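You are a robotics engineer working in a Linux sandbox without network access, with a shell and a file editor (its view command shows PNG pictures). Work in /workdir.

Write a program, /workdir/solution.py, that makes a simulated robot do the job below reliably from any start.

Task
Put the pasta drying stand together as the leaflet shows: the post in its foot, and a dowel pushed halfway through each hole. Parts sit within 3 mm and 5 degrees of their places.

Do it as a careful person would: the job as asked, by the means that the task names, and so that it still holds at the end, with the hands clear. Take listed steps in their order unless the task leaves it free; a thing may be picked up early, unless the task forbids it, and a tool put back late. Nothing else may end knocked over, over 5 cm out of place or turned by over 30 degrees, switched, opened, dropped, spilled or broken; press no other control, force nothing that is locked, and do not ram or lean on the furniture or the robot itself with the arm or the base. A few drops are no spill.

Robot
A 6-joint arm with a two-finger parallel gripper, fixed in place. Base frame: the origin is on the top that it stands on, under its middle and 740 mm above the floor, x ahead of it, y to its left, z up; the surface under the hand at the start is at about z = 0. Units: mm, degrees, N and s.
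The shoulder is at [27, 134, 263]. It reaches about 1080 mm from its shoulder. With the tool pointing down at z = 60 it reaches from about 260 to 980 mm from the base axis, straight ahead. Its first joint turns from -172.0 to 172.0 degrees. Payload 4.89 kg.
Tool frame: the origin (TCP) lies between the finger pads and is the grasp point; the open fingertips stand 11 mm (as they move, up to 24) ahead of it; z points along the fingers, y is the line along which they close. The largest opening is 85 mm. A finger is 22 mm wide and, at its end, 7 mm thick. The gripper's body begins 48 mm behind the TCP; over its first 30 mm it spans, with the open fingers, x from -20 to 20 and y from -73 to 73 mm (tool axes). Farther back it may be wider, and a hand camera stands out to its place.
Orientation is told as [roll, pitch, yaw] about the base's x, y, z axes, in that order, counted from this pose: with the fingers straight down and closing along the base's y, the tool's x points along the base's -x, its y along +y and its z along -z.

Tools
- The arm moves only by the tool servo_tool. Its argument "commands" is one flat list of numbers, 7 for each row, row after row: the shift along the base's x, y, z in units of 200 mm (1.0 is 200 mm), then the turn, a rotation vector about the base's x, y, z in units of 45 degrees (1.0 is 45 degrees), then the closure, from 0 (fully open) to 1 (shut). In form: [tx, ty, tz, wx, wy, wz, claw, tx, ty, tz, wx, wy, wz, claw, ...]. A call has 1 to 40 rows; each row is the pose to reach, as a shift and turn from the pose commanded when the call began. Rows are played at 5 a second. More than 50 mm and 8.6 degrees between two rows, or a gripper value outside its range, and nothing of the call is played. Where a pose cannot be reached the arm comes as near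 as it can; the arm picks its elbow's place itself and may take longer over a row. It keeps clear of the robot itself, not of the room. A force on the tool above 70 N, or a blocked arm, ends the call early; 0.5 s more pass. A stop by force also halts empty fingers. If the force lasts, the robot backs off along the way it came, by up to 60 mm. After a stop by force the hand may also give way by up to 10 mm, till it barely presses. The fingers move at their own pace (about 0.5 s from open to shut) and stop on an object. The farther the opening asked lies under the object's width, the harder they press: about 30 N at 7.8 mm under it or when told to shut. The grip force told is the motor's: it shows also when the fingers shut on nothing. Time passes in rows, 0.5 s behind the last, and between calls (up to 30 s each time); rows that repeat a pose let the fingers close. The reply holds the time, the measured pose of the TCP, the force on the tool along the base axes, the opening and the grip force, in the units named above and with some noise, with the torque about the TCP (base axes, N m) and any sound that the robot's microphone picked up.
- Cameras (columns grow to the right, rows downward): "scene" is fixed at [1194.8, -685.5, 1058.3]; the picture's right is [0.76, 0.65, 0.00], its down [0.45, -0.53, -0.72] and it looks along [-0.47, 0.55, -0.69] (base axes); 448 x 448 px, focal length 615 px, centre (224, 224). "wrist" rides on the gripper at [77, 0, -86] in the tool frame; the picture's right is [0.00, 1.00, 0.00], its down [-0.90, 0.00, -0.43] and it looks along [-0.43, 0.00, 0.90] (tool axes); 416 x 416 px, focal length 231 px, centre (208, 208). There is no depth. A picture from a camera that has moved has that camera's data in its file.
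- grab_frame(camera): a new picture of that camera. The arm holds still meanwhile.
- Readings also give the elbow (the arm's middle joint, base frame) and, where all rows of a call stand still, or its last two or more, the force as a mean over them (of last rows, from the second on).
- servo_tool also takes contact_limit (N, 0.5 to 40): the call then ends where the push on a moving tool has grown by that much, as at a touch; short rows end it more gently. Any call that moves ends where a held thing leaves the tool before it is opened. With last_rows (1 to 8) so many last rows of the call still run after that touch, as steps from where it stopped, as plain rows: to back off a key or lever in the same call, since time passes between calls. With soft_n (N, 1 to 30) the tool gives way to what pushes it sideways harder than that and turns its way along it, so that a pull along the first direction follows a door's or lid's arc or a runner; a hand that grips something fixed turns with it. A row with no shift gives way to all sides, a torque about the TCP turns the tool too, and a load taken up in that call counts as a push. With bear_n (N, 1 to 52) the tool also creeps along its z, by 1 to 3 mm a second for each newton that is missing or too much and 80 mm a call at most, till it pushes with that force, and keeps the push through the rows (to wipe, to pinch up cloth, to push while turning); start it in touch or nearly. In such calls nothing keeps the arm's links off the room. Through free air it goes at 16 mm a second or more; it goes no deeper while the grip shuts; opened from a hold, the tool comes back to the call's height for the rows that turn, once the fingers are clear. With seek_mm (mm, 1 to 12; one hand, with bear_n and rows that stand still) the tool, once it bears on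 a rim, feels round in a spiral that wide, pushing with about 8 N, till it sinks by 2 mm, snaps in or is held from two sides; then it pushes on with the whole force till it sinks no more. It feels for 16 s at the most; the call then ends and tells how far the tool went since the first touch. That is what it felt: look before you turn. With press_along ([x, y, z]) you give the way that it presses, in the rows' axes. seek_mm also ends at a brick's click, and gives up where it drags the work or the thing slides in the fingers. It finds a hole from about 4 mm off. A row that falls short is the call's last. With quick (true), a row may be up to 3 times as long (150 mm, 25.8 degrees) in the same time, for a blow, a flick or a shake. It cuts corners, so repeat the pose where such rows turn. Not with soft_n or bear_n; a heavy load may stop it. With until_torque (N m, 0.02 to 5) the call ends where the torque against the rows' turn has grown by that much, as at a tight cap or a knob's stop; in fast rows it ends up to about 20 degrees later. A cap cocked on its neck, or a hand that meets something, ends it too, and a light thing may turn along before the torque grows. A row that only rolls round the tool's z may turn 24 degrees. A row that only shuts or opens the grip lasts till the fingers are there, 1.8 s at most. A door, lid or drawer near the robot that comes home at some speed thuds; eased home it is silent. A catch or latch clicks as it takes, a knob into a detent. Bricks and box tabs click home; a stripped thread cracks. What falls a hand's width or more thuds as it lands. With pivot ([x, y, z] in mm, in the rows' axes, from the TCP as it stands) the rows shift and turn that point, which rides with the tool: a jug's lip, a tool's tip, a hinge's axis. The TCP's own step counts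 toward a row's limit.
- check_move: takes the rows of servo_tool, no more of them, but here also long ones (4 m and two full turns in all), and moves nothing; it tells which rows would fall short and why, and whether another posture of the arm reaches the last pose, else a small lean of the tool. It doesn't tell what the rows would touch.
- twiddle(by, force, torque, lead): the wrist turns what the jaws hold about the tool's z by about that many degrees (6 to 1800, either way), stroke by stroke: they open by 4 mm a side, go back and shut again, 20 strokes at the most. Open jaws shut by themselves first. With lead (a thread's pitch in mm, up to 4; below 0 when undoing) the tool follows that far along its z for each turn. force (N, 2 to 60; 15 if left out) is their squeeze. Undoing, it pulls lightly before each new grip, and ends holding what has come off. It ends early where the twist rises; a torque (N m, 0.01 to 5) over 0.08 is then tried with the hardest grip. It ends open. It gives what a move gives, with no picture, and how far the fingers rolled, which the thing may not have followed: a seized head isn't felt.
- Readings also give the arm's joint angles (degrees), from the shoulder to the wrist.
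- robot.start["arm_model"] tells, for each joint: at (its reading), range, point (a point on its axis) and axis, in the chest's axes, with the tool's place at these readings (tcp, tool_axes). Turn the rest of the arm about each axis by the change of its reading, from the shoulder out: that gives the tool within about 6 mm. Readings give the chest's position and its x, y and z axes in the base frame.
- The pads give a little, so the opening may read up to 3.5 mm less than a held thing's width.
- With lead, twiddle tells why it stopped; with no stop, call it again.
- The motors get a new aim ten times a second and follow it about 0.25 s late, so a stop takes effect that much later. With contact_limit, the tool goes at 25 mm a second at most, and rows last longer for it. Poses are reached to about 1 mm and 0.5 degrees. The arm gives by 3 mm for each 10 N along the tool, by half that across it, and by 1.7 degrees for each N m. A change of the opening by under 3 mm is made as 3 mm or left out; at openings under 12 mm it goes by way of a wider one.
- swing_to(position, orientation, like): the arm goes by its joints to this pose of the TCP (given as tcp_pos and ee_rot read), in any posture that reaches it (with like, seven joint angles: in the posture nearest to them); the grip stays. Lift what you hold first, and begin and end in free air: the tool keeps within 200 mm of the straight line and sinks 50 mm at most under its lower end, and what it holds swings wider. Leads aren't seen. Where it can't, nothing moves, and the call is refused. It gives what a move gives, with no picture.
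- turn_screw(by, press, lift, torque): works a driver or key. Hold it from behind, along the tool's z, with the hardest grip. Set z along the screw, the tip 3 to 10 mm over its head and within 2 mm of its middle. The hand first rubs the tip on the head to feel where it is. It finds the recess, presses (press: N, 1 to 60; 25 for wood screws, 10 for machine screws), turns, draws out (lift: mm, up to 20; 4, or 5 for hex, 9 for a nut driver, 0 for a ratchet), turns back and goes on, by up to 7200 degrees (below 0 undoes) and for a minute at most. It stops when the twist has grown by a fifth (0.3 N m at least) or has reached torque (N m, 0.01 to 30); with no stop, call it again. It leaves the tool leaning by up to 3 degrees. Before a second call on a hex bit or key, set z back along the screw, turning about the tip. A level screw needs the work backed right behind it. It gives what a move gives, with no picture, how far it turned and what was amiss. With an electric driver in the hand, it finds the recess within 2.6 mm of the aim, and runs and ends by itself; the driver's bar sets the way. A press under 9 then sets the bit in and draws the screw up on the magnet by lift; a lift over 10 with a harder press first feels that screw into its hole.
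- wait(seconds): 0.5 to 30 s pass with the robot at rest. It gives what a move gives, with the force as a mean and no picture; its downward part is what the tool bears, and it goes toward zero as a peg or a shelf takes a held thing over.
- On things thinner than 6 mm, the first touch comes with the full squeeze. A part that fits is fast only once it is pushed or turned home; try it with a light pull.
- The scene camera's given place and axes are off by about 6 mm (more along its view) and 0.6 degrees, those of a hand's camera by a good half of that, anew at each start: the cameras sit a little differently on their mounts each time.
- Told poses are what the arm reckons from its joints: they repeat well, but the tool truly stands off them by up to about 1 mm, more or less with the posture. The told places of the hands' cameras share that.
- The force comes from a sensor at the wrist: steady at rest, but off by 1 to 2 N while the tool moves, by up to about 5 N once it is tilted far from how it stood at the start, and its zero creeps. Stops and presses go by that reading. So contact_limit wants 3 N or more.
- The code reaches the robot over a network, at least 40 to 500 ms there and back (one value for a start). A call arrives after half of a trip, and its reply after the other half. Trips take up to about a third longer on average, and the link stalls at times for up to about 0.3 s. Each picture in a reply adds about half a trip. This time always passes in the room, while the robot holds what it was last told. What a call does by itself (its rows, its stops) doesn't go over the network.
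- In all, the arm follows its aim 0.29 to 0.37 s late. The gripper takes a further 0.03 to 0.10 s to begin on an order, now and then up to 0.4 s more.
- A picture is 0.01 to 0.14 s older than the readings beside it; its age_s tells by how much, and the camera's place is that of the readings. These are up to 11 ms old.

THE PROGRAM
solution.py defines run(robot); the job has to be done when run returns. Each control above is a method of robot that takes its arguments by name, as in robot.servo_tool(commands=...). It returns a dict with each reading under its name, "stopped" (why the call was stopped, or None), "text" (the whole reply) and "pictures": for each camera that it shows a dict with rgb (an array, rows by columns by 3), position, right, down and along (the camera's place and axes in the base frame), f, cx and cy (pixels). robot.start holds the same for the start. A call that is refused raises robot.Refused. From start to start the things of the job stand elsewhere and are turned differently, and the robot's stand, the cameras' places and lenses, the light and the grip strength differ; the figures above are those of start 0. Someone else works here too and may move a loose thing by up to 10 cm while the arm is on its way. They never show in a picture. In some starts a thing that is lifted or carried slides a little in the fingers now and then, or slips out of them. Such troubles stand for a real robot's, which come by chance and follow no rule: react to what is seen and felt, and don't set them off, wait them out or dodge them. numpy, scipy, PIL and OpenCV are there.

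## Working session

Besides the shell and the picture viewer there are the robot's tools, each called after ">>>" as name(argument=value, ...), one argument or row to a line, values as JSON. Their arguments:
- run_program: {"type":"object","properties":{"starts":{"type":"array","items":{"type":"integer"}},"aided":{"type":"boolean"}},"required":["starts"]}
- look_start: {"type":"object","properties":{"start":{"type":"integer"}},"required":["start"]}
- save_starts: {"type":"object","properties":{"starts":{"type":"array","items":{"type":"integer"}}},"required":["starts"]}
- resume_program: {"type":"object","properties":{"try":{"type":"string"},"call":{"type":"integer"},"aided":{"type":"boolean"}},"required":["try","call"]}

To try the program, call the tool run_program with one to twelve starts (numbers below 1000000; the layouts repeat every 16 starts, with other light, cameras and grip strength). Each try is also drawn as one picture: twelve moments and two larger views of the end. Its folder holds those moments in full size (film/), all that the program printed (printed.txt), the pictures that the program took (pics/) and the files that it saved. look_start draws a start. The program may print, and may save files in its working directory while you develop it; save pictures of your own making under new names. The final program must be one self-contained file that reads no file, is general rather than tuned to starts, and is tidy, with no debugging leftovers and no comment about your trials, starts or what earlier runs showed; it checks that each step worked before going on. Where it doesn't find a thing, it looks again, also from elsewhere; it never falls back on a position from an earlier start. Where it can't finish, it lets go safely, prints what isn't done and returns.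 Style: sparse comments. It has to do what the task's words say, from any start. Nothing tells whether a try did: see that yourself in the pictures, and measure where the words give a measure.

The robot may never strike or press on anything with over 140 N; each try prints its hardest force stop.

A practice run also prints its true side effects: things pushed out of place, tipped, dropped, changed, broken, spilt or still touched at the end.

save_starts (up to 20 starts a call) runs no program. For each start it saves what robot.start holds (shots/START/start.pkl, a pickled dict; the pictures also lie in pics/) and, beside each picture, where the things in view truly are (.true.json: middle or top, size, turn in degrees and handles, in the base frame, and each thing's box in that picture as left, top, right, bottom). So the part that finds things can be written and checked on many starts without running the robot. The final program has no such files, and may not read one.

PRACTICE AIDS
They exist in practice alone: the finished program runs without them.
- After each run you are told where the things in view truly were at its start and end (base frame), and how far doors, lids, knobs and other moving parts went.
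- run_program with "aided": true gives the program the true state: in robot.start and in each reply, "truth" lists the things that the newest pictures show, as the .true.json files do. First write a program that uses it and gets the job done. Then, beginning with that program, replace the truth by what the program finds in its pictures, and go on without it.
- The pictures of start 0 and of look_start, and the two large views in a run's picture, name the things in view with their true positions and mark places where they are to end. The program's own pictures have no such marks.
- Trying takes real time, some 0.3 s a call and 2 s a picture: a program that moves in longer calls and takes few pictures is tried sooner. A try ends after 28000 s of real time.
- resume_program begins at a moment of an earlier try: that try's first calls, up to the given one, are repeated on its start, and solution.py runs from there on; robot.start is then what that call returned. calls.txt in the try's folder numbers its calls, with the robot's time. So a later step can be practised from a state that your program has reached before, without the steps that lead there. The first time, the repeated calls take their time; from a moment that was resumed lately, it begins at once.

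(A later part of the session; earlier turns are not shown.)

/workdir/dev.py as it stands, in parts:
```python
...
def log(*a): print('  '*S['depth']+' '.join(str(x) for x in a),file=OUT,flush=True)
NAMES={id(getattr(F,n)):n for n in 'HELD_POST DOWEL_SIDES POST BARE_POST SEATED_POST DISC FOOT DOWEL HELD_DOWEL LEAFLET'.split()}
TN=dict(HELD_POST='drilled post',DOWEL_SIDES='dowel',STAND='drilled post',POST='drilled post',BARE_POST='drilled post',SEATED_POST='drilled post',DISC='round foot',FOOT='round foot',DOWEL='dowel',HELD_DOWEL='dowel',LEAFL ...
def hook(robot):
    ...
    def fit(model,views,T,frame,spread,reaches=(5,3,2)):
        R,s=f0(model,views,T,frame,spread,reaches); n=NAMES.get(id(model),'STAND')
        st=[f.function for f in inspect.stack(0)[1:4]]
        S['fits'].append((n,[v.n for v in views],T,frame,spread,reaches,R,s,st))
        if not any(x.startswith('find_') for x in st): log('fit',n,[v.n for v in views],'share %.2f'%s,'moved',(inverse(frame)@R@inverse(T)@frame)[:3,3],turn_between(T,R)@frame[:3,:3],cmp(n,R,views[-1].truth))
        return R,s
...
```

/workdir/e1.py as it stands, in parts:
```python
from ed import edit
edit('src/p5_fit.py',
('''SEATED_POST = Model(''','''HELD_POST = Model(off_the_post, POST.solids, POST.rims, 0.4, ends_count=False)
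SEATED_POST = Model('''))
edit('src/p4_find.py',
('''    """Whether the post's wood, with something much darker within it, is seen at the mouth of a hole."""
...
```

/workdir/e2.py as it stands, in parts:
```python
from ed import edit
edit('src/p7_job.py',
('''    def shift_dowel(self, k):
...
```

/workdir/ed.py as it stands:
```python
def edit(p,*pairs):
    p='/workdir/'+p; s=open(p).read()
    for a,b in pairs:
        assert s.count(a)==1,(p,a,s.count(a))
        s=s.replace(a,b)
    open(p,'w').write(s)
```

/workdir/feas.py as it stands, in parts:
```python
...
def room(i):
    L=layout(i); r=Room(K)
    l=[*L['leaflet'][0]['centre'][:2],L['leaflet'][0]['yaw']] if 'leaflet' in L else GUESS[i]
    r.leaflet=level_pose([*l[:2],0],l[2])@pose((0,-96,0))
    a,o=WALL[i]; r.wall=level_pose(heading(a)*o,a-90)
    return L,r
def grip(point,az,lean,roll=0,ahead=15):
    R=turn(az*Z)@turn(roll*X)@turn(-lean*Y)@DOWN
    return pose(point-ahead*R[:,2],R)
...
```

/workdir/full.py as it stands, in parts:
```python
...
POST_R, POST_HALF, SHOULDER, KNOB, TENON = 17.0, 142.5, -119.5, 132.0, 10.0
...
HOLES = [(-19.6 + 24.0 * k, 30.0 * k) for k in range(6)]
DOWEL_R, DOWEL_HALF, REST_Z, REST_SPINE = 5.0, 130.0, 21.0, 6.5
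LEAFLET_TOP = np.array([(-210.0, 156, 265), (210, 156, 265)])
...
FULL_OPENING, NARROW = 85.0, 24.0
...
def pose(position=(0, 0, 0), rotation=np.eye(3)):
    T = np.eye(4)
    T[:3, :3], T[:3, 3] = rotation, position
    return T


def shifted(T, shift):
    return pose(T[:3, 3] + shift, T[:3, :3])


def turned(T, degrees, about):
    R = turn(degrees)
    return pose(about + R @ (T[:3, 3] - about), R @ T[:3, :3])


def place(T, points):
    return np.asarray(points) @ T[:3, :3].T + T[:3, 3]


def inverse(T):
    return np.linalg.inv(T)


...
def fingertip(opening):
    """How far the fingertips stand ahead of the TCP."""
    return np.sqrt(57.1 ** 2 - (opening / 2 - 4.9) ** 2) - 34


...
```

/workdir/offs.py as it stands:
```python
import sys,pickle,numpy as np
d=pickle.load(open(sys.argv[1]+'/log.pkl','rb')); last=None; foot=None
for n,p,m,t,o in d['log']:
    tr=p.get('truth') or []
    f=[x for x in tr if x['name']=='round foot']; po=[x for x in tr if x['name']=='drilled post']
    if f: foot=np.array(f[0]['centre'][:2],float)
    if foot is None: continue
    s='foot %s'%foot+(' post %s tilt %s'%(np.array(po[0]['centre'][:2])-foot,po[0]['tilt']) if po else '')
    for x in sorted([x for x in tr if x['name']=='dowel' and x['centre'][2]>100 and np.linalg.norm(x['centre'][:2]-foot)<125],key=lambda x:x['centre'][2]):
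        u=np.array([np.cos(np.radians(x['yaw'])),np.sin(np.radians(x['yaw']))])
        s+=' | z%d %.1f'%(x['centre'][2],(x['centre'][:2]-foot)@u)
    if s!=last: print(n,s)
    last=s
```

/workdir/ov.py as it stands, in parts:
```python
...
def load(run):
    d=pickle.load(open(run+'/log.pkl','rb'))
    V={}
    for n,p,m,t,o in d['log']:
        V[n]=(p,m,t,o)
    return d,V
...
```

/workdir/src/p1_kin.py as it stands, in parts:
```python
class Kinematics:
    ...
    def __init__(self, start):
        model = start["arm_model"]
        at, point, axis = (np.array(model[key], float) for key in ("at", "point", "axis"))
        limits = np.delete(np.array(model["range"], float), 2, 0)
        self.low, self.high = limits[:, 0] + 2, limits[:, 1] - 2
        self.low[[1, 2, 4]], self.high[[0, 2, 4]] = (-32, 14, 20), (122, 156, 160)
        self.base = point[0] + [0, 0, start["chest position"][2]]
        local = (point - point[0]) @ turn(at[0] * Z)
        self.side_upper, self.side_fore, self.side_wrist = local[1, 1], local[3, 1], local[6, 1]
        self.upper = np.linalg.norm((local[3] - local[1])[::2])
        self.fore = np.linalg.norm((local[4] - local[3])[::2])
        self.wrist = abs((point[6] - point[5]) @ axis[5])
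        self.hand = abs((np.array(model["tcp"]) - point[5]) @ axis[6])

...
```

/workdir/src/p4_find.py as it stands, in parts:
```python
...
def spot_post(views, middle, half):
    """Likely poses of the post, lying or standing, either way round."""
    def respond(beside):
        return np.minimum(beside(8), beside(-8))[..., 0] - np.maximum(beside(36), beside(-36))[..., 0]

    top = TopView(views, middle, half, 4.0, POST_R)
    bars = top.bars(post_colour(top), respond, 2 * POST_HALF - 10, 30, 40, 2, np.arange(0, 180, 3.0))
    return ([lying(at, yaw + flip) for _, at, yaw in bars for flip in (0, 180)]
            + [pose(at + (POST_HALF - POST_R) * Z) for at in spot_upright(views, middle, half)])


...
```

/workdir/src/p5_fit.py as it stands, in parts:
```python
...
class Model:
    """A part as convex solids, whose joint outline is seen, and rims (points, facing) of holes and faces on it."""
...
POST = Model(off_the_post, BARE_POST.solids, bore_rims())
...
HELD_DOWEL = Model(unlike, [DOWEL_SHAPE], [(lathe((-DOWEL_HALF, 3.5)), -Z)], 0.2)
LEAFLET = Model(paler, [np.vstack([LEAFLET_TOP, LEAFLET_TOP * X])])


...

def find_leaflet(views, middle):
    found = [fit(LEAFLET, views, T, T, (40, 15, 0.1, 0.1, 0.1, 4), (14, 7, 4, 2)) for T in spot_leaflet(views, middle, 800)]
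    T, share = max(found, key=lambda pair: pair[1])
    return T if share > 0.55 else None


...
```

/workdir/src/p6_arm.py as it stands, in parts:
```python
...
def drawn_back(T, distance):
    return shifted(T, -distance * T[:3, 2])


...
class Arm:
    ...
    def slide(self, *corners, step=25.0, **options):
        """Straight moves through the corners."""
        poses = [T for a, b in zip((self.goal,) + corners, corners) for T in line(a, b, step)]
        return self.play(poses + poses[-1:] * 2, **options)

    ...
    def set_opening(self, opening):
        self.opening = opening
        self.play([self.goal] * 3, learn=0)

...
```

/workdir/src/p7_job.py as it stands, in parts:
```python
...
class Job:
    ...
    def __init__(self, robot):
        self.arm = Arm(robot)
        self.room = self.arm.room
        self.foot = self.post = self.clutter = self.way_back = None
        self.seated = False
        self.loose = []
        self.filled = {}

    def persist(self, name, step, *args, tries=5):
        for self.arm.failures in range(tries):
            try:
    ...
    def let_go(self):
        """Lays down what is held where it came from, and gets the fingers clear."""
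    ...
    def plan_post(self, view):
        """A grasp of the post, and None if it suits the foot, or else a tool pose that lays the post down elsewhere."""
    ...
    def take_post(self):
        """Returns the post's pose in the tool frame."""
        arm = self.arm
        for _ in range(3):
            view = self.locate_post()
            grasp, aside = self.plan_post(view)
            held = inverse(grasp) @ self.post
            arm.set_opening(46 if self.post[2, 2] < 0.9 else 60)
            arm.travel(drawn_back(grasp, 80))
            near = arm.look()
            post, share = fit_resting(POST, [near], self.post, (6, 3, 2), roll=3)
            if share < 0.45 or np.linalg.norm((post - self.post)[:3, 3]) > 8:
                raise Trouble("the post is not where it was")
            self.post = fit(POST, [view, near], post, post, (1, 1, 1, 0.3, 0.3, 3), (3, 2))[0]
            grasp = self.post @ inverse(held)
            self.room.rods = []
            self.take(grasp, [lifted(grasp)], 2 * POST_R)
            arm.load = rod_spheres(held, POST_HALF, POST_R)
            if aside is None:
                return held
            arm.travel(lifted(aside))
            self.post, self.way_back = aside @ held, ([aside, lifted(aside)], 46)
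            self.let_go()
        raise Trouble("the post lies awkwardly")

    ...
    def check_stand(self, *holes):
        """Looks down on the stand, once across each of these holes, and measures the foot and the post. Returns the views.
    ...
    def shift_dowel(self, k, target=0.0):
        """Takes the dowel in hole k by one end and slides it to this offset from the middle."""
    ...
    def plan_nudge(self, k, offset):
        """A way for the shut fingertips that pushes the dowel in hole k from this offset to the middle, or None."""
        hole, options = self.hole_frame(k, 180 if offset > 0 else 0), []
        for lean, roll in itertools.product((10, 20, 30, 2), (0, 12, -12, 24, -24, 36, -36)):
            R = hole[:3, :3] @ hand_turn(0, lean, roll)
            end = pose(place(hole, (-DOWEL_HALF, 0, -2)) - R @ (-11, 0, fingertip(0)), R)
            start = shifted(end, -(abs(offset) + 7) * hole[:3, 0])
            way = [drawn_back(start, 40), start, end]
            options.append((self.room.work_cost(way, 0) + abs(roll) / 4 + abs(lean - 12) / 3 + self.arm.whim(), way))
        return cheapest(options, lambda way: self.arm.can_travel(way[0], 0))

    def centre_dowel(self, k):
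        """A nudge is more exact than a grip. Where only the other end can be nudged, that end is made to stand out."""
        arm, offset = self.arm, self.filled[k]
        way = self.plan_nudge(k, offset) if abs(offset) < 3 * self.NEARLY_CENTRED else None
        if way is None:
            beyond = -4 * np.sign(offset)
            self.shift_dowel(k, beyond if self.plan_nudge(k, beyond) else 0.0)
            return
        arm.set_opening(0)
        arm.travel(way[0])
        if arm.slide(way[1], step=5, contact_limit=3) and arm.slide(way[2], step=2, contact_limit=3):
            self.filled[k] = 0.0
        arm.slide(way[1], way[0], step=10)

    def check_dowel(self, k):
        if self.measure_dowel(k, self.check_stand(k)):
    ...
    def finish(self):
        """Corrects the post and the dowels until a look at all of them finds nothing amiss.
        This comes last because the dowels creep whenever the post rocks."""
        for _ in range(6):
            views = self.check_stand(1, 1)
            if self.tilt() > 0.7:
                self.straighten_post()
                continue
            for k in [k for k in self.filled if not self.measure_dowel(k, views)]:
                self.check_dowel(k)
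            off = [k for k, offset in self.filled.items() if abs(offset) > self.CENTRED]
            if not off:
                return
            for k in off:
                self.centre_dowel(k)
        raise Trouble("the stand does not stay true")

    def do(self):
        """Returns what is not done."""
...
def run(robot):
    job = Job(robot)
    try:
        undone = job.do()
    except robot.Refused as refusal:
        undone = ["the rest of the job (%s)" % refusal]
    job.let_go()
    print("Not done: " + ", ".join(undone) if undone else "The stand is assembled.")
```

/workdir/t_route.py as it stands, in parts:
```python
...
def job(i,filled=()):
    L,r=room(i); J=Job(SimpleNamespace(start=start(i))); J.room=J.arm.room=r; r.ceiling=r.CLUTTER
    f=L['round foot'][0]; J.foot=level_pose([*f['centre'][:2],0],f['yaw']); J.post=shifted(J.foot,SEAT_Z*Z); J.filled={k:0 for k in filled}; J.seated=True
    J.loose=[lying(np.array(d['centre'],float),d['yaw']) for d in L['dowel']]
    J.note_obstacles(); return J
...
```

```bash
cd /workdir && awk '/> finish/{f=1} f' runs/031_start120/out.txt | grep -E "finish|centre_dowel|= \{|straighten|!!" | cut -c1-110 | awk '/= \{/{l=$0;next} {if(l)print l; l=""; print}' | head -70; python offs.py runs/031_start120 | tail -24
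```

```text
> finish [] #339 740s
    = {0: 1.0, 1: -1.8, 2: -1.5, 3: 1.5, 4: -3.0, 5: 3.8}
  > centre_dowel [1] #344 746s
  > centre_dowel [2] #349 754s
  > centre_dowel [3] #354 762s
  > centre_dowel [4] #364 780s
  > centre_dowel [5] #369 790s
    = {0: 0.5, 1: 0.0, 2: -0.5, 3: -2.8, 4: 0.5, 5: -2.2}
  > centre_dowel [3] #381 812s
  > centre_dowel [5] #386 825s
    = {0: 0.2, 1: 0.0, 2: 0.0, 3: -2.8, 4: 0.5, 5: 0.0}
  > centre_dowel [3] #397 849s
    = {0: 0.8, 1: 0.0, 2: -0.2, 3: -2.5, 4: 0.5, 5: -0.2}
  > centre_dowel [3] #408 872s
    = {0: 0.8, 1: 0.0, 2: 0.0, 3: -2.8, 4: 0.5, 5: -0.2}
  > centre_dowel [3] #419 894s
    = {0: 0.8, 1: 0.0, 2: 0.0, 3: -2.8, 4: 0.5, 5: -0.5}
  > centre_dowel [3] #430 914s
  !! the stand does not stay true
> finish [] #438 927s
    = {0: 1.0, 1: 0.0, 2: -0.2, 3: -3.0, 4: 0.8, 5: -0.5}
  > centre_dowel [3] #443 933s
    = {0: 0.2, 1: -0.2, 2: -0.2, 3: -3.5, 4: 0.8, 5: 0.5}
  > centre_dowel [3] #455 952s
    = {0: 0.2, 1: -0.2, 2: 0.0, 3: -3.0, 4: 0.8, 5: 0.2}
  > centre_dowel [3] #467 970s
    = {0: 0.8, 1: -0.2, 2: -0.2, 3: -2.5, 4: 0.5, 5: 0.0}
  > centre_dowel [3] #478 987s
    = {0: 0.2, 1: -0.2, 2: -0.2, 3: -2.8, 4: 1.0, 5: 0.0}
  > centre_dowel [3] #490 1006s
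    = {0: 0.8, 1: 0.0, 2: -0.2, 3: -2.2, 4: 0.8, 5: 1.0}
  > centre_dowel [3] #501 1025s
  !! the stand does not stay true
> finish [] #509 1039s
    = {0: 1.8, 1: 0.0, 2: -1.5, 3: -2.0, 4: 0.8, 5: 0.0}
  > centre_dowel [0] #515 1046s
  > centre_dowel [2] #520 1056s
  > centre_dowel [3] #525 1066s
    = {0: -0.8, 1: 0.0, 2: 0.0, 3: -2.2, 4: 0.8, 5: 1.0}
  > centre_dowel [3] #535 1081s
    = {0: -0.5, 1: 0.0, 2: 0.0, 3: -2.0, 4: 0.5, 5: 0.0}
  > centre_dowel [3] #546 1100s
    = {0: -0.5, 1: 0.0, 2: 0.0, 3: -1.8, 4: 0.5, 5: 0.0}
  > centre_dowel [3] #557 1125s
    = {0: -0.2, 1: 0.0, 2: -0.2, 3: -2.2, 4: 0.5, 5: 0.2}
  > centre_dowel [3] #568 1150s
    = {0: -0.2, 1: 0.0, 2: -0.2, 3: -2.2, 4: 0.8, 5: 1.0}
  > centre_dowel [3] #579 1173s
  !! the stand does not stay true
34 foot [   5. -553.] post [242. 298.] tilt 90
60 foot [   5. -553.] post [104.  67.] tilt 105
65 foot [   5. -553.] post [ 1. -1.] tilt 0
74 foot [   5. -553.] post [0. 0.] tilt 0
106 foot [   5. -553.] post [0. 0.] tilt 0 | z125 -100.0
125 foot [   5. -553.] post [0. 0.] tilt 0 | z128 1.0
160 foot [   5. -552.] post [0. 1.] tilt 0 | z128 0.0 | z152 -0.9
187 foot [   5. -552.] post [0. 0.] tilt 0 | z128 0.0 | z152 -1.4 | z173 -98.3
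206 foot [   5. -552.] post [0. 0.] tilt 0 | z128 0.0 | z152 -2.2 | z176 0.0
233 foot [   5. -552.] post [0. 0.] tilt 0 | z128 0.0 | z152 -1.4 | z176 0.0 | z197 -98.1
253 foot [   5. -552.] post [0. 0.] tilt 0 | z128 0.0 | z152 -1.4 | z176 0.0 | z200 2.0
304 foot [   5. -552.] post [0. 0.] tilt 0 | z128 1.0 | z152 -1.4 | z176 -0.8 | z200 2.0 | z224 3.6
339 foot [   5. -552.] post [0. 1.] tilt 0 | z128 1.0 | z152 -1.4 | z176 -0.8 | z200 2.0 | z224 -2.7 | z248 3.6
378 foot [   5. -552.] post [0. 1.] tilt 0 | z128 1.0 | z152 0.9 | z176 0.5 | z200 -3.0 | z224 0.4 | z248 -0.8
394 foot [   5. -552.] post [0. 1.] tilt 0 | z128 1.0 | z152 0.9 | z176 0.5 | z200 -3.0 | z224 0.4 | z248 0.0
417 foot [   5. -552.] post [-1.  1.] tilt 0 | z128 1.0 | z152 0.9 | z176 0.5 | z200 -3.0 | z224 0.4 | z248 0.5
428 foot [   5. -552.] post [-1.  1.] tilt 0 | z128 1.0 | z152 0.9 | z176 0.5 | z200 -2.0 | z224 0.4 | z248 0.5
441 foot [   5. -552.] post [-1.  0.] tilt 0 | z128 1.0 | z152 0.9 | z176 0.5 | z200 -2.0 | z224 0.4 | z248 0.5
487 foot [   5. -552.] post [-1.  1.] tilt 0 | z128 1.0 | z152 0.9 | z176 0.5 | z200 -2.0 | z224 0.4 | z248 0.5
499 foot [   5. -552.] post [-1.  0.] tilt 0 | z128 1.0 | z152 0.9 | z176 0.5 | z200 -2.0 | z224 0.4 | z248 0.5
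533 foot [   5. -552.] post [-1.  1.] tilt 0 | z128 0.0 | z152 0.9 | z176 0.5 | z200 -2.0 | z224 0.4 | z248 0.5
544 foot [   5. -552.] post [-1.  0.] tilt 0 | z128 0.0 | z152 0.9 | z176 0.5 | z200 -2.0 | z224 0.4 | z248 0.5
555 foot [   5. -552.] post [-1.  1.] tilt 0 | z128 0.0 | z152 0.9 | z176 0.5 | z200 -2.0 | z224 0.4 | z248 0.5
577 foot [   5. -552.] post [-1.  0.] tilt 0 | z128 0.0 | z152 0.9 | z176 0.5 | z200 -2.0 | z224 0.4 | z248 0.5
```

```bash
cd /workdir && grep -A9 -E "centre_dowel \[3\] #(397|408|419)" runs/031_start120/out.txt | cut -c1-170; grep -A7 -E "centre_dowel \[(4|5)\] #(364|369)" runs/031_start120/out.txt | cut -c1-170
```

```text
  > centre_dowel [3] #397 849s
    #398 [  64.7 -553.6  434.5] F [-0.1 -0.3 -0.9] w 0.0 T [0.06, -0.01, -0.05]
    #399 [ 147.7 -563.3  287.7] F [ 0.2  0.1 -0.8] w 0.0 T [0.0, 0.04, -0.02]
    #400 [ 166.  -558.   258.3] F [-0.2 -0.7 -0.5] w 0.0 T [0.12, -0.03, -0.04]
    #401 [ 159.1 -558.5  218.4] F [ 0.6 -0.7 -0.7] w 0.0 T [0.1, 0.09, -0.04]
    #402 [ 149.6 -558.2  218.2] F [ 0.6 -0.9 -0.3] w 0.0 T [0.17, 0.03, -0.04]
    #403 [ 166.2 -557.6  258.6] F [ 0.1 -0.8 -0.7] w 0.0 T [0.17, 0.01, -0.04]
  > check_stand [1, 1] #403 864s
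    fit DISC [406] share 1.00 moved [ 0.   0.2 -0. ] [ 0.  0. -0.] ERR [ 0.1  0.4 -0.3] yaw -2.3/77.3 true -92.0 tilt 0.0 true 0
    fit DISC [408] share 1.00 moved [-0.6 -0.6 -0. ] [ 0. -0. -0.] ERR [-0.5 -0.4 -0.3] yaw -2.3/77.4 true -92.0 tilt 0.0 true 0
--
  > centre_dowel [3] #408 872s
    #409 [  65.6 -552.1  434.5] F [-0.1 -0.5 -1. ] w 0.0 T [0.13, -0.03, -0.02]
    #410 [ 145.9 -564.3  290.2] F [-0.3 -0.3 -0.9] w 0.0 T [0.07, -0.03, -0.05]
    #411 [ 165.7 -559.2  257.9] F [ 0.1 -0.5 -0.3] w 0.0 T [0.1, 0.0, -0.02]
    #412 [ 158.6 -558.9  218.8] F [ 0.  -0.8 -0.6] w 0.0 T [0.12, 0.01, -0.04]
    #413 [ 149.1 -558.2  217.9] F [ 0.4 -0.4 -0.5] w 0.0 T [0.07, 0.01, -0.03]
    #414 [ 165.6 -558.1  258.2] F [ 0.3 -0.8 -0.6] w 0.0 T [0.16, 0.02, -0.06]
  > check_stand [1, 1] #414 887s
    fit DISC [417] share 1.00 moved [ 0.2 -0.4 -0. ] [-0.  0.  0.] ERR [ 0.1 -0.1 -0.3] yaw -2.3/76.9 true -92.0 tilt 0.0 true 0
    fit DISC [419] share 1.00 moved [-0.8 -1.  -0. ] [ 0. -0. -0.] ERR [-1.  -0.7 -0.3] yaw -2.3/77.0 true -92.0 tilt 0.0 true 0
--
  > centre_dowel [3] #419 894s
    #420 [  65.1 -553.   434.3] F [-0.2 -0.6 -0.6] w 0.0 T [0.12, -0.03, -0.05]
    #421 [ 146.3 -564.7  290.5] F [ 0.7 -0.1 -0.7] w 0.0 T [0.03, 0.11, 0.0]
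    #422 [ 165.9 -560.3  258.7] F [ 0.2 -0.9 -0.7] w 0.0 T [0.15, 0.01, -0.03]
    #423 [ 158.5 -559.7  218.9] F [-0.1 -0.4 -0.1] w 0.0 T [0.04, 0.0, -0.02]
    #424 [ 149.3 -558.4  218.5] F [ 0.5 -0.1 -0.5] w 0.0 T [0.01, 0.03, -0.02]
    #425 [ 165.7 -559.3  257.8] F [ 0.  -0.3 -0.6] w 0.0 T [0.07, -0.03, -0.04]
  > check_stand [1, 1] #425 906s
    fit DISC [428] share 1.00 moved [ 0.8  0.1 -0. ] [-0.  0. -0.] ERR [ 0.3 -0.2 -0.3] yaw -2.3/76.3 true -92.0 tilt 0.0 true 0
    fit DISC [430] share 1.00 moved [-0.3 -0.  -0. ] [ 0.  0. -0.] ERR [-0.7 -0.3 -0.3] yaw -2.3/76.4 true -92.0 tilt 0.0 true 0
  > centre_dowel [4] #364 780s
    #365 [ 144.3 -557.7  269.8] F [-0.3 -1.  -0.5] w 0.0 T [0.16, -0.01, -0.08]
    #366 [ 148.3 -478.3  281.9] F [-0.6  0.1 -0.7] w 0.0 T [0.01, -0.06, -0.02]
    #367 [ 142.4 -481.   242.5] F [-0.2 -0.5  0.5] w 0.0 T [0.12, -0.05, -0.03]
    #368 [ 133.  -484.9  242.7] F [ 0.1  0.1 -0.5] w 0.0 T [-0.02, 0.01, -0.02]
    #369 [ 147.8 -477.7  281.7] F [ 0.2 -0.6 -0.6] w 0.0 T [0.13, 0.03, -0.06]
  > centre_dowel [5] #369 790s
    #370 [ 147.8 -477.6  281.6] F [ 0.2 -0.6 -0.7] w 0.0 T [0.08, 0.06, -0.06]
    #371 [  38.5 -667.   325.6] F [ 0.8 -0.3  0.1] w 0.0 T [0.05, 0.13, 0.03]
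    #372 [ -78.9 -702.9  299.8] F [ 0.9 -1.4  0.5] w 0.0 T [0.19, 0.11, 0.05]
    #373 [ -78.3 -687.   263.3] F [ 0.5 -0.7  0.6] w 0.0 T [0.06, 0.11, 0.05]
    #374 [ -72.1 -677.6  263. ] F [ 0.5 -1.5  0.6] w 0.0 T [0.18, 0.05, 0.01]
    #375 [ -79.3 -703.4  300.6] F [ 0.6 -0.4  0.6] w 0.0 T [0.01, 0.09, 0.02]
  > check_stand [1, 1] #375 803s
```

```bash
cd /workdir && cat > e60.py <<'EOF'
from ed import edit
edit('src/p4_find.py',("pose(at + (POST_HALF - POST_R) * Z)","pose(at + POST_HALF * Z)"))
edit('src/p1_kin.py',("""        self.low, self.high = limits[:, 0] + 2, limits[:, 1] - 2
""","""        margin = np.array([2, 2, 2, 2, 2, 6])
        self.low, self.high = limits[:, 0] + margin, limits[:, 1] - margin
"""))
edit('src/p5_fit.py',("""LEAFLET = Model(paler, [np.vstack([LEAFLET_TOP, LEAFLET_TOP * X])])
""",""),
("""def find_leaflet(views, middle):
    found = [fit(LEAFLET, views,""","""def find_leaflet(views, middle):
    \"\"\"The leaflet's pose, or None. In a few views any long edge looks like it, so there its ends must show too.\"\"\"
    model = Model(paler, [np.vstack([LEAFLET_TOP, LEAFLET_TOP * X])], ends_count=len(views) < 4)
    found = [fit(model, views,"""))
edit('src/p6_arm.py',("        self.opening = opening\n","        self.opening = min(opening, FULL_OPENING)\n"))
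edit('src/p7_job.py',
("""        self.filled = {}

""","""        self.filled = {}
        self.give = np.zeros(len(HOLES))

"""),
("""            grasp, aside = self.plan_post(view)
            held = inverse(grasp) @ self.post
""","""            grasp, aside = self.plan_post(view)
"""),
("""            self.post = fit(POST, [view, near], post, post, (1, 1, 1, 0.3, 0.3, 3), (3, 2))[0]
            grasp = self.post @ inverse(held)
            self.room.rods = []
""","""            post = fit(POST, [view, near], post, post, (1, 1, 1, 0.3, 0.3, 3), (3, 2))[0]
            swing = np.degrees(np.cross(self.post[:3, 2], post[:3, 2]))
            grasp = shifted(turned(grasp, swing, self.post[:3, 3]), (post - self.post)[:3, 3])
            self.post, self.room.rods, held = post, [], inverse(grasp) @ post
"""),
("""            end = pose(place(hole, (-DOWEL_HALF, 0, -2)) - R @ (-11, 0, fingertip(0)), R)
            start = shifted(end, -(abs(offset) + 7) * hole[:3, 0])
            way = [drawn_back(start, 40), start, end]
""","""            end = pose(place(hole, (-DOWEL_HALF, 0, -2)) - R @ (-11, 0, fingertip(0)), R)
            start = shifted(end, -(abs(offset) + 7) * hole[:3, 0])
            way = [drawn_back(start, 40), start, shifted(end, self.give[k] * hole[:3, 0])]
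"""),
("""        \"\"\"A nudge is more exact than a grip. Where only the other end can be nudged, that end is made to stand out.\"\"\"
""","""        \"\"\"True if the dowel was nudged, which is more exact than a grip.
        Where only its other end can be nudged, that end is made to stand out.\"\"\"
"""),
("""            self.shift_dowel(k, beyond if self.plan_nudge(k, beyond) else 0.0)
            return
""","""            self.shift_dowel(k, beyond if self.plan_nudge(k, beyond) else 0.0)
            return False
"""),
("""        arm.slide(way[1], way[0], step=10)
""","""        arm.slide(way[1], way[0], step=10)
        return True
"""),
("""        for _ in range(6):
            views = self.check_stand(1, 1)
""","""        nudged = {}
        for _ in range(8):
            views = self.check_stand(1, 1)
"""),
("""            off = [k for k, offset in self.filled.items() if abs(offset) > self.CENTRED]
            if not off:
                return
            for k in off:
                self.centre_dowel(k)
""","""            off = {k: offset for k, offset in self.filled.items() if abs(offset) > self.CENTRED}
            if not off:
                return
            # A tight dowel takes the post along at first, so what a nudge fell short is added to the next.
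            for k in off.keys() & nudged.keys():
                self.give[k] = np.clip(self.give[k] + nudged[k] * off[k], 0, 9)
            nudged = {k: np.sign(offset) for k, offset in off.items() if self.centre_dowel(k)}
"""),
("""        undone = job.do()
    except robot.Refused as refusal:
        undone = ["the rest of the job (%s)" % refusal]
    job.let_go()
""","""        undone = job.do()
    except robot.Refused as refusal:
        undone = ["the rest of the job (%s)" % refusal]
        job.let_go()
"""))
edit('dev.py',("HELD_DOWEL LEAFLET'.split()","HELD_DOWEL'.split()"),("n=NAMES.get(id(model),'STAND')","n=NAMES.get(id(model),'LEAFLET' if model.contrast is F.paler else 'STAND')"))
EOF
PYTHONPATH=. python e60.py && cat build.sh && ./build.sh && grep -n "LEAFLET\b" *.py | head; time python sim.py 1 2>&1 | tail -5
```

```text
#!/bin/sh
cd /workdir; cat src/p*.py > full.py
dev.py:9:TN=dict(HELD_POST='drilled post',DOWEL_SIDES='dowel',STAND='drilled post',POST='drilled post',BARE_POST='drilled post',SEATED_POST='drilled post',DISC='round foot',FOOT='round foot',DOWEL='dowel',HELD_DOWEL='dowel',LEAFLET='leaflet')
dev.py:26:        R,s=f0(model,views,T,frame,spread,reaches); n=NAMES.get(id(model),'LEAFLET' if model.contrast is F.paler else 'STAND')
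dev.py:35:        p=place(R,{'LEAFLET':(0,96,133),'DISC':(0,0,14),'FOOT':(0,0,14)}.get(n,(0,0,0)))
dev.py:38:    for fn,n in (('find_post','POST'),('find_leaflet','LEAFLET'),('find_dowels','DOWEL')):
e60.py:7:edit('src/p5_fit.py',("""LEAFLET = Model(paler, [np.vstack([LEAFLET_TOP, LEAFLET_TOP * X])])
e60.py:10:    found = [fit(LEAFLET, views,""","""def find_leaflet(views, middle):
e60.py:82:edit('dev.py',("HELD_DOWEL LEAFLET'.split()","HELD_DOWEL'.split()"),("n=NAMES.get(id(model),'STAND')","n=NAMES.get(id(model),'LEAFLET' if model.contrast is F.paler else 'STAND')"))
t_lf.py:4:    if f[0]=='LEAFLET' and f[1]==ns: print(show(f[2]),show(f[6]),f[7])
t_lf.py:6:fs=[f for f in d['fits'] if f[0]=='LEAFLET' and f[1]==ns]; best=max(fs,key=lambda f:f[7])
t_lf.py:7:save([draw(v,[(LEAFLET,best[6])],scale=1) for v in vs],3)
  dowels done 14s
  no nudge []
L 1 (0, 0)/35 (0, 0)/35 (0, 0)/35 (180, 0)/130 (180, 0)/130 (180, 0)/130 rows 3245 36s
real	0m37.293s
user	0m34.641s
sys	0m0.125s
```

>>> run_program(
  starts=[145,133,134,137],
  aided=true,
)

```text
start 145: the program ran to its end; ended at 765 s after 362 calls; force stops 0; side effects: none; picture: runs/032_start145/film.png
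truly, at the start (base frame, mm): round foot middle [393.0, -391.0, 14.0], turned -126.0 degrees; drilled post middle [525.0, -237.0, 143.0], turned 35.0 degrees; dowel middle [712.0, -489.0, 21.0], turned 136.0 degrees; dowel middle [680.0, -524.0, 21.0], turned 136.0 degrees; dowel middle [649.0, -556.0, 21.0], turned 136.0 degrees; dowel middle [430.0, -54.0, 21.0], turned 114.0 degrees; dowel middle [387.0, -73.0, 21.0], turned 114.0 degrees; dowel middle [346.0, -91.0, 21.0], turned 114.0 degrees; leaflet middle [309.0, -639.0, 133.0], turned 138.0 degrees; post block middle [251.0, -258.0, 13.0], turned 135.0 degrees
truly, at the end (base frame, mm): round foot middle [403.0, -374.0, 14.0], turned -124.0 degrees; drilled post middle [403.0, -374.0, 148.0], turned 56.0 degrees; dowel middle [403.0, -375.0, 128.0], turned 56.0 degrees; dowel middle [403.0, -375.0, 152.0], turned -94.0 degrees; dowel middle [403.0, -374.0, 176.0], turned -64.0 degrees; dowel middle [403.0, -374.0, 248.0], turned 26.0 degrees; dowel middle [402.0, -374.0, 224.0], turned -4.0 degrees; dowel middle [403.0, -374.0, 200.0], turned -34.0 degrees
The stand is assembled.
real time 770 s, cpu 40 s

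start 133: the program ran to its end; ended at 800 s after 387 calls; force stops 0; side effects: none; picture: runs/032_start133/film.png
truly, at the start (base frame, mm): round foot middle [195.0, -569.0, 14.0], turned -171.0 degrees; drilled post middle [242.0, -290.0, 17.0], turned 177.0 degrees; dowel middle [206.0, -833.0, 21.0], turned 97.0 degrees; dowel middle [159.0, -839.0, 21.0], turned 97.0 degrees; dowel middle [114.0, -844.0, 21.0], turned 97.0 degrees; dowel middle [189.0, -310.0, 21.0], turned 90.0 degrees; dowel middle [142.0, -310.0, 21.0], turned 90.0 degrees; dowel middle [97.0, -310.0, 21.0], turned 90.0 degrees; dowel rest middle [142.0, -310.0, 11.0], turned 90.0 degrees; post block middle [-5.0, -360.0, 13.0], turned 90.0 degrees
truly, at the end (base frame, mm): round foot middle [195.0, -568.0, 14.0], turned -168.0 degrees; drilled post middle [195.0, -568.0, 148.0], turned -78.0 degrees; dowel middle [196.0, -568.0, 224.0], turned -137.0 degrees; dowel middle [195.0, -568.0, 176.0], turned -17.0 degrees; dowel middle [195.0, -568.0, 128.0], turned 103.0 degrees; dowel middle [195.0, -569.0, 248.0], turned 72.0 degrees; dowel middle [195.0, -568.0, 200.0], turned -168.0 degrees; dowel middle [195.0, -568.0, 152.0], turned 133.0 degrees
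post: it did not come up
The stand is assembled.
real time 830 s, cpu 56 s

start 134: the program ran to its end; ended at 763 s after 360 calls; force stops 0; side effects: none; picture: runs/032_start134/film.png
truly, at the start (base frame, mm): round foot middle [223.0, -566.0, 14.0], turned 86.0 degrees; drilled post middle [-28.0, -589.0, 17.0], turned 79.0 degrees; dowel middle [254.0, -821.0, 21.0], turned 119.0 degrees; dowel middle [213.0, -844.0, 21.0], turned 119.0 degrees; dowel middle [174.0, -866.0, 21.0], turned 119.0 degrees; dowel middle [188.0, -291.0, 21.0], turned 100.0 degrees; dowel middle [142.0, -300.0, 21.0], turned 100.0 degrees; dowel middle [98.0, -308.0, 21.0], turned 100.0 degrees; leaflet middle [-246.0, -826.0, 133.0], turned 91.0 degrees; dowel rest middle [213.0, -844.0, 11.0], turned 119.0 degrees
truly, at the end (base frame, mm): round foot middle [223.0, -565.0, 14.0], turned 86.0 degrees; drilled post middle [223.0, -565.0, 148.0], turned -4.0 degrees; dowel middle [223.0, -565.0, 176.0], turned -124.0 degrees; dowel middle [223.0, -565.0, 224.0], turned -64.0 degrees; dowel middle [223.0, -565.0, 248.0], turned -34.0 degrees; dowel middle [223.0, -566.0, 152.0], turned -154.0 degrees; dowel middle [223.0, -565.0, 200.0], turned -94.0 degrees; dowel middle [222.0, -566.0, 128.0], turned 177.0 degrees
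dowel 3: the fingers closed on nothing, or on something else
The stand is assembled.
real time 768 s, cpu 46 s

start 137: the program ran to its end; ended at 901 s after 370 calls; force stops 0; side effects: none; picture: runs/032_start137/film.png
truly, at the start (base frame, mm): round foot middle [144.0, -531.0, 14.0], turned 83.0 degrees; drilled post middle [-53.0, -414.0, 17.0], turned -152.0 degrees; dowel middle [267.0, -788.0, 21.0], turned 81.0 degrees; dowel middle [221.0, -780.0, 21.0], turned 81.0 degrees; dowel middle [177.0, -773.0, 21.0], turned 81.0 degrees; dowel middle [273.0, -235.0, 21.0], turned 84.0 degrees; dowel middle [226.0, -230.0, 21.0], turned 84.0 degrees; dowel middle [182.0, -225.0, 21.0], turned 84.0 degrees; dowel rest middle [221.0, -780.0, 11.0], turned 81.0 degrees; dowel rest middle [227.0, -230.0, 11.0], turned 84.0 degrees
truly, at the end (base frame, mm): round foot middle [148.0, -531.0, 14.0], turned 88.0 degrees; drilled post middle [148.0, -531.0, 148.0], turned -92.0 degrees; dowel middle [148.0, -531.0, 200.0], turned 178.0 degrees; dowel middle [149.0, -531.0, 176.0], turned 148.0 degrees; dowel middle [148.0, -531.0, 128.0], turned -92.0 degrees; dowel middle [149.0, -531.0, 248.0], turned -122.0 degrees; dowel middle [148.0, -531.0, 224.0], turned -152.0 degrees; dowel middle [149.0, -532.0, 152.0], turned 118.0 degrees
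The stand is assembled.
real time 900 s, cpu 46 s
```

```bash
cd /workdir; python summ.py 032; grep -n -B12 -A6 "did not come up" runs/032_start133/out.txt | cut -c1-330; echo; grep -n -B14 -A10 "closed on nothing" runs/032_start134/out.txt | cut -c1-230
```

```text
032_start133 moved {} dowels 0.0 0.0 0.0 0.0 1.0 1.0 post 0 {'lower_post': 1, 'wriggle': 1, 'aim': 6, 'shift_dowel': 5, 'centre_dowel': 5, 'straighten': 0, 'let_go': 1}
032_start134 moved {} dowels 1.4 1.0 0.0 0.0 0.0 0.0 post 0 {'lower_post': 1, 'wriggle': 1, 'aim': 6, 'shift_dowel': 3, 'centre_dowel': 5, 'straighten': 0, 'let_go': 1}
032_start137 moved {'round foot': 4} dowels 0.0 1.4 1.0 0.0 0.0 1.0 post 0 {'lower_post': 1, 'wriggle': 1, 'aim': 6, 'shift_dowel': 3, 'centre_dowel': 5, 'straighten': 0, 'let_go': 1}
032_start145 moved {'round foot': 20} dowels 1.0 1.0 0.0 0.0 1.0 0.0 post 0 {'lower_post': 1, 'wriggle': 0, 'aim': 6, 'shift_dowel': 4, 'centre_dowel': 5, 'straighten': 0, 'let_go': 0}
12-  > take_post [] #31 57s
13-    > locate_post [] #31 57s
14-      find_post [34] [ 241.6 -289.2   17. ]ERR [-0.4  0.8 -0. ] yaw
15-    > plan_post [] #34 64s
16-      = [  0.9 -14.4   6.7] z [-0.1  0.9 -0.4] [-0.2 -0.4 -0.9] aside False
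17-    fit POST [37] share 0.81 moved [-0.8 -0.4  0. ] [-3.4  0.  -0. ] ERR [ 0.  -0.1  0. ] yaw -3.1/86.9 true 177.0 tilt 90.0 true 90
18-    fit POST [34, 37] share 0.78 moved [-0.1  0.1  0.6] [-0.3 -0.   0.6] ERR [-0.   0.5 -0. ] yaw -3.1/87.0 true 177.0 tilt 90.3 true 90
19-    > take [34.0] #37 72s
20-      #38 [ 253.9 -268.1   61.3] F [0.1 0.1 0. ] w 45.8 T [0.02, 0.04, 0.01]
21-      #39 [ 246.7 -283.1   30.9] F [ 0.5 -0.  -0.3] w 45.8 T [-0.02, 0.15, -0.04]
22-      #40 [ 246.6 -283.1   31. ] F [ 0.1  0.5 -0.1] w 33.6 T [-0.04, 0.08, 0.01]
23-      #41 STOP stopped in row 6: the held thing left the tool; the commanded pose is now the measured one ['tcp_pos: [252.4, -272.1, 83.6]', 'ft_force: [0.0, 0.1, -0.3]', 'grip_width: 0.0', 'joint angles: [-60.6, 20.9, 0.0, 155.6, 192.1, 114.4, -154.1]', 'stopped in row 6: the held thing left the tool; the commanded pose is n
24:      !! it did not come up
25:    !! it did not come up
26:  !! it did not come up
27-> let_go [] #41 77s
28-  > release [14.0] #41 77s
29-> seat_post [] #43 79s
30-  > take_post [] #43 79s
31-    > locate_post [] #43 79s
32-      find_post [46] [ 231.  -284.3   17. ]ERR [-1.  -0.3  0. ] yaw

161-> fill_hole [2] #139 263s
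162-  > insert_dowel [2] #139 263s
163-    > take_dowel [2] #139 263s
164-      > locate_dowel [2] #139 263s
165-        > plan_dowel [2] #140 264s
166-          = [ 142.3 -300.4   21. ] ((0, 0), 90) draw [ 18.3 -98.3   2. ]
167-        find_dowels [142] [ 148.  -304.2    5. ]ERR [  2.   -5.2 -16. ] 
168-        > plan_dowel [2] #142 271s
169-          = [ 148.  -304.2    5. ] ((0, 0), 35) draw [ 18.1 -98.4   2. ]
170-      fit DOWEL_SIDES [146] share 0.99 moved [-0.   1.7  0.1] [ 0.   0.  -0.1] ERR [  0.3  -5.5 -15.9] yaw -79.6/100.3 true 100.0 tilt 90.0 true 9
171-      > take [10.0] #146 281s
172-        #147 [ 144.  -291.1   60.7] F [-1.   0.3  0.3] w 24.3 T [-0.08, -0.1, -0.01]
173-        #148 [ 142.7 -284.3   25.8] F [-1.3  0.3  0.6] w 24.3 T [-0.06, -0.18, -0.01]
174-        #149 [ 142.7 -284.4   25.9] F [-1.4  0.7  1.1] w 23.9 T [0.14, -0.18, 0.01]
175:        !! the fingers closed on nothing, or on something else
176:      !! the fingers closed on nothing, or on something else
177:    !! the fingers closed on nothing, or on something else
178:  !! the fingers closed on nothing, or on something else
179-> let_go [] #149 286s
180-  > release [37.9] #149 286s
181-> fill_hole [2] #151 288s
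182-  > insert_dowel [2] #151 288s
183-    > take_dowel [2] #151 288s
184-      > locate_dowel [2] #151 288s
185-        > plan_dowel [2] #152 290s
186-          = [ 258.  -823.3   21. ] ((180, 0), 130) draw [0. 0. 2.]
187-        find_dowels [154] [ 173.4 -865.6   21. ]ERR [-0.6  0.4 -0. ] yaw | [ 254.3 -820.9   21. ]ERR [ 0.3  0.1 -0. ] yaw | [ 212.8 -844.4   21. ]ERR [-0.2 -0.4 -0. ] yaw
188-        > plan_dowel [2] #154 296s
```

```bash
cd /workdir && cat ov.py; cat > t_fd.py <<'EOF'
from ov import *
d,V=load(sys.argv[1]); n=int(sys.argv[2])
for f in d['fits']:
    if f[1]==[n]: print(f[0],f[2][:3,3].round(1),f[6][:3,3].round(1),round(f[7],2),f[5])
print([ (t['name'],t['centre']) for t in V[n][0]['truth']])
EOF
python t_fd.py runs/032_start134 142; python ov.py runs/032_start134 142 146
```

```text
import sys
from dbg import *
import full as F
def load(run):
    d=pickle.load(open(run+'/log.pkl','rb'))
    V={}
    for n,p,m,t,o in d['log']:
        V[n]=(p,m,t,o)
    return d,V
def view(V,n,mount=None):
    p,m,t,o=V[n]; v=View(p,m if mount is None else mount,t,o); v.truth=p.get('truth'); return v
if __name__=='__main__':
    d,V=load(sys.argv[1]); ims=[]
    for a in sys.argv[2:]:
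        n=int(a); v=view(V,n)
        items={}
        for f in d['fits']:
            if n in f[1] and f[0]!='STAND' and not any(x.startswith('find_') for x in f[8]): items[f[0]]=(getattr(F,f[0]),f[6])
        ims.append(draw(v,list(items.values())))
    save(ims,min(2,len(ims)))
DOWEL [ 147.3 -300.4   21. ] [ 146.6 -299.7   21. ] 0.98 (6, 3)
DOWEL [ 152.7 -332.7   21. ] [ 152.5 -332.2   21. ] 0.7 (2, 2)
DOWEL [ 147.6 -298.9    5. ] [ 147.9 -303.7    5. ] 0.99 (6, 3)
DOWEL [ 148.1 -304.4    5. ] [ 148.  -304.2    5. ] 0.99 (2, 2)
[('round foot', [223.0, -565.0, 14.0]), ('drilled post', [223.0, -565.0, 148.0]), ('dowel', [254.0, -821.0, 21.0]), ('dowel', [213.0, -844.0, 21.0]), ('dowel', [174.0, -866.0, 21.0]), ('dowel', [222.0, -566.0, 152.0]), ('dowel', [146.0, -299.0, 21.0]), ('dowel', [223.0, -565.0, 128.0]), ('dowel rest', [145.0, -299.0, 11.0]), ('post block', [-5.0, -360.0, 13.0])]
```

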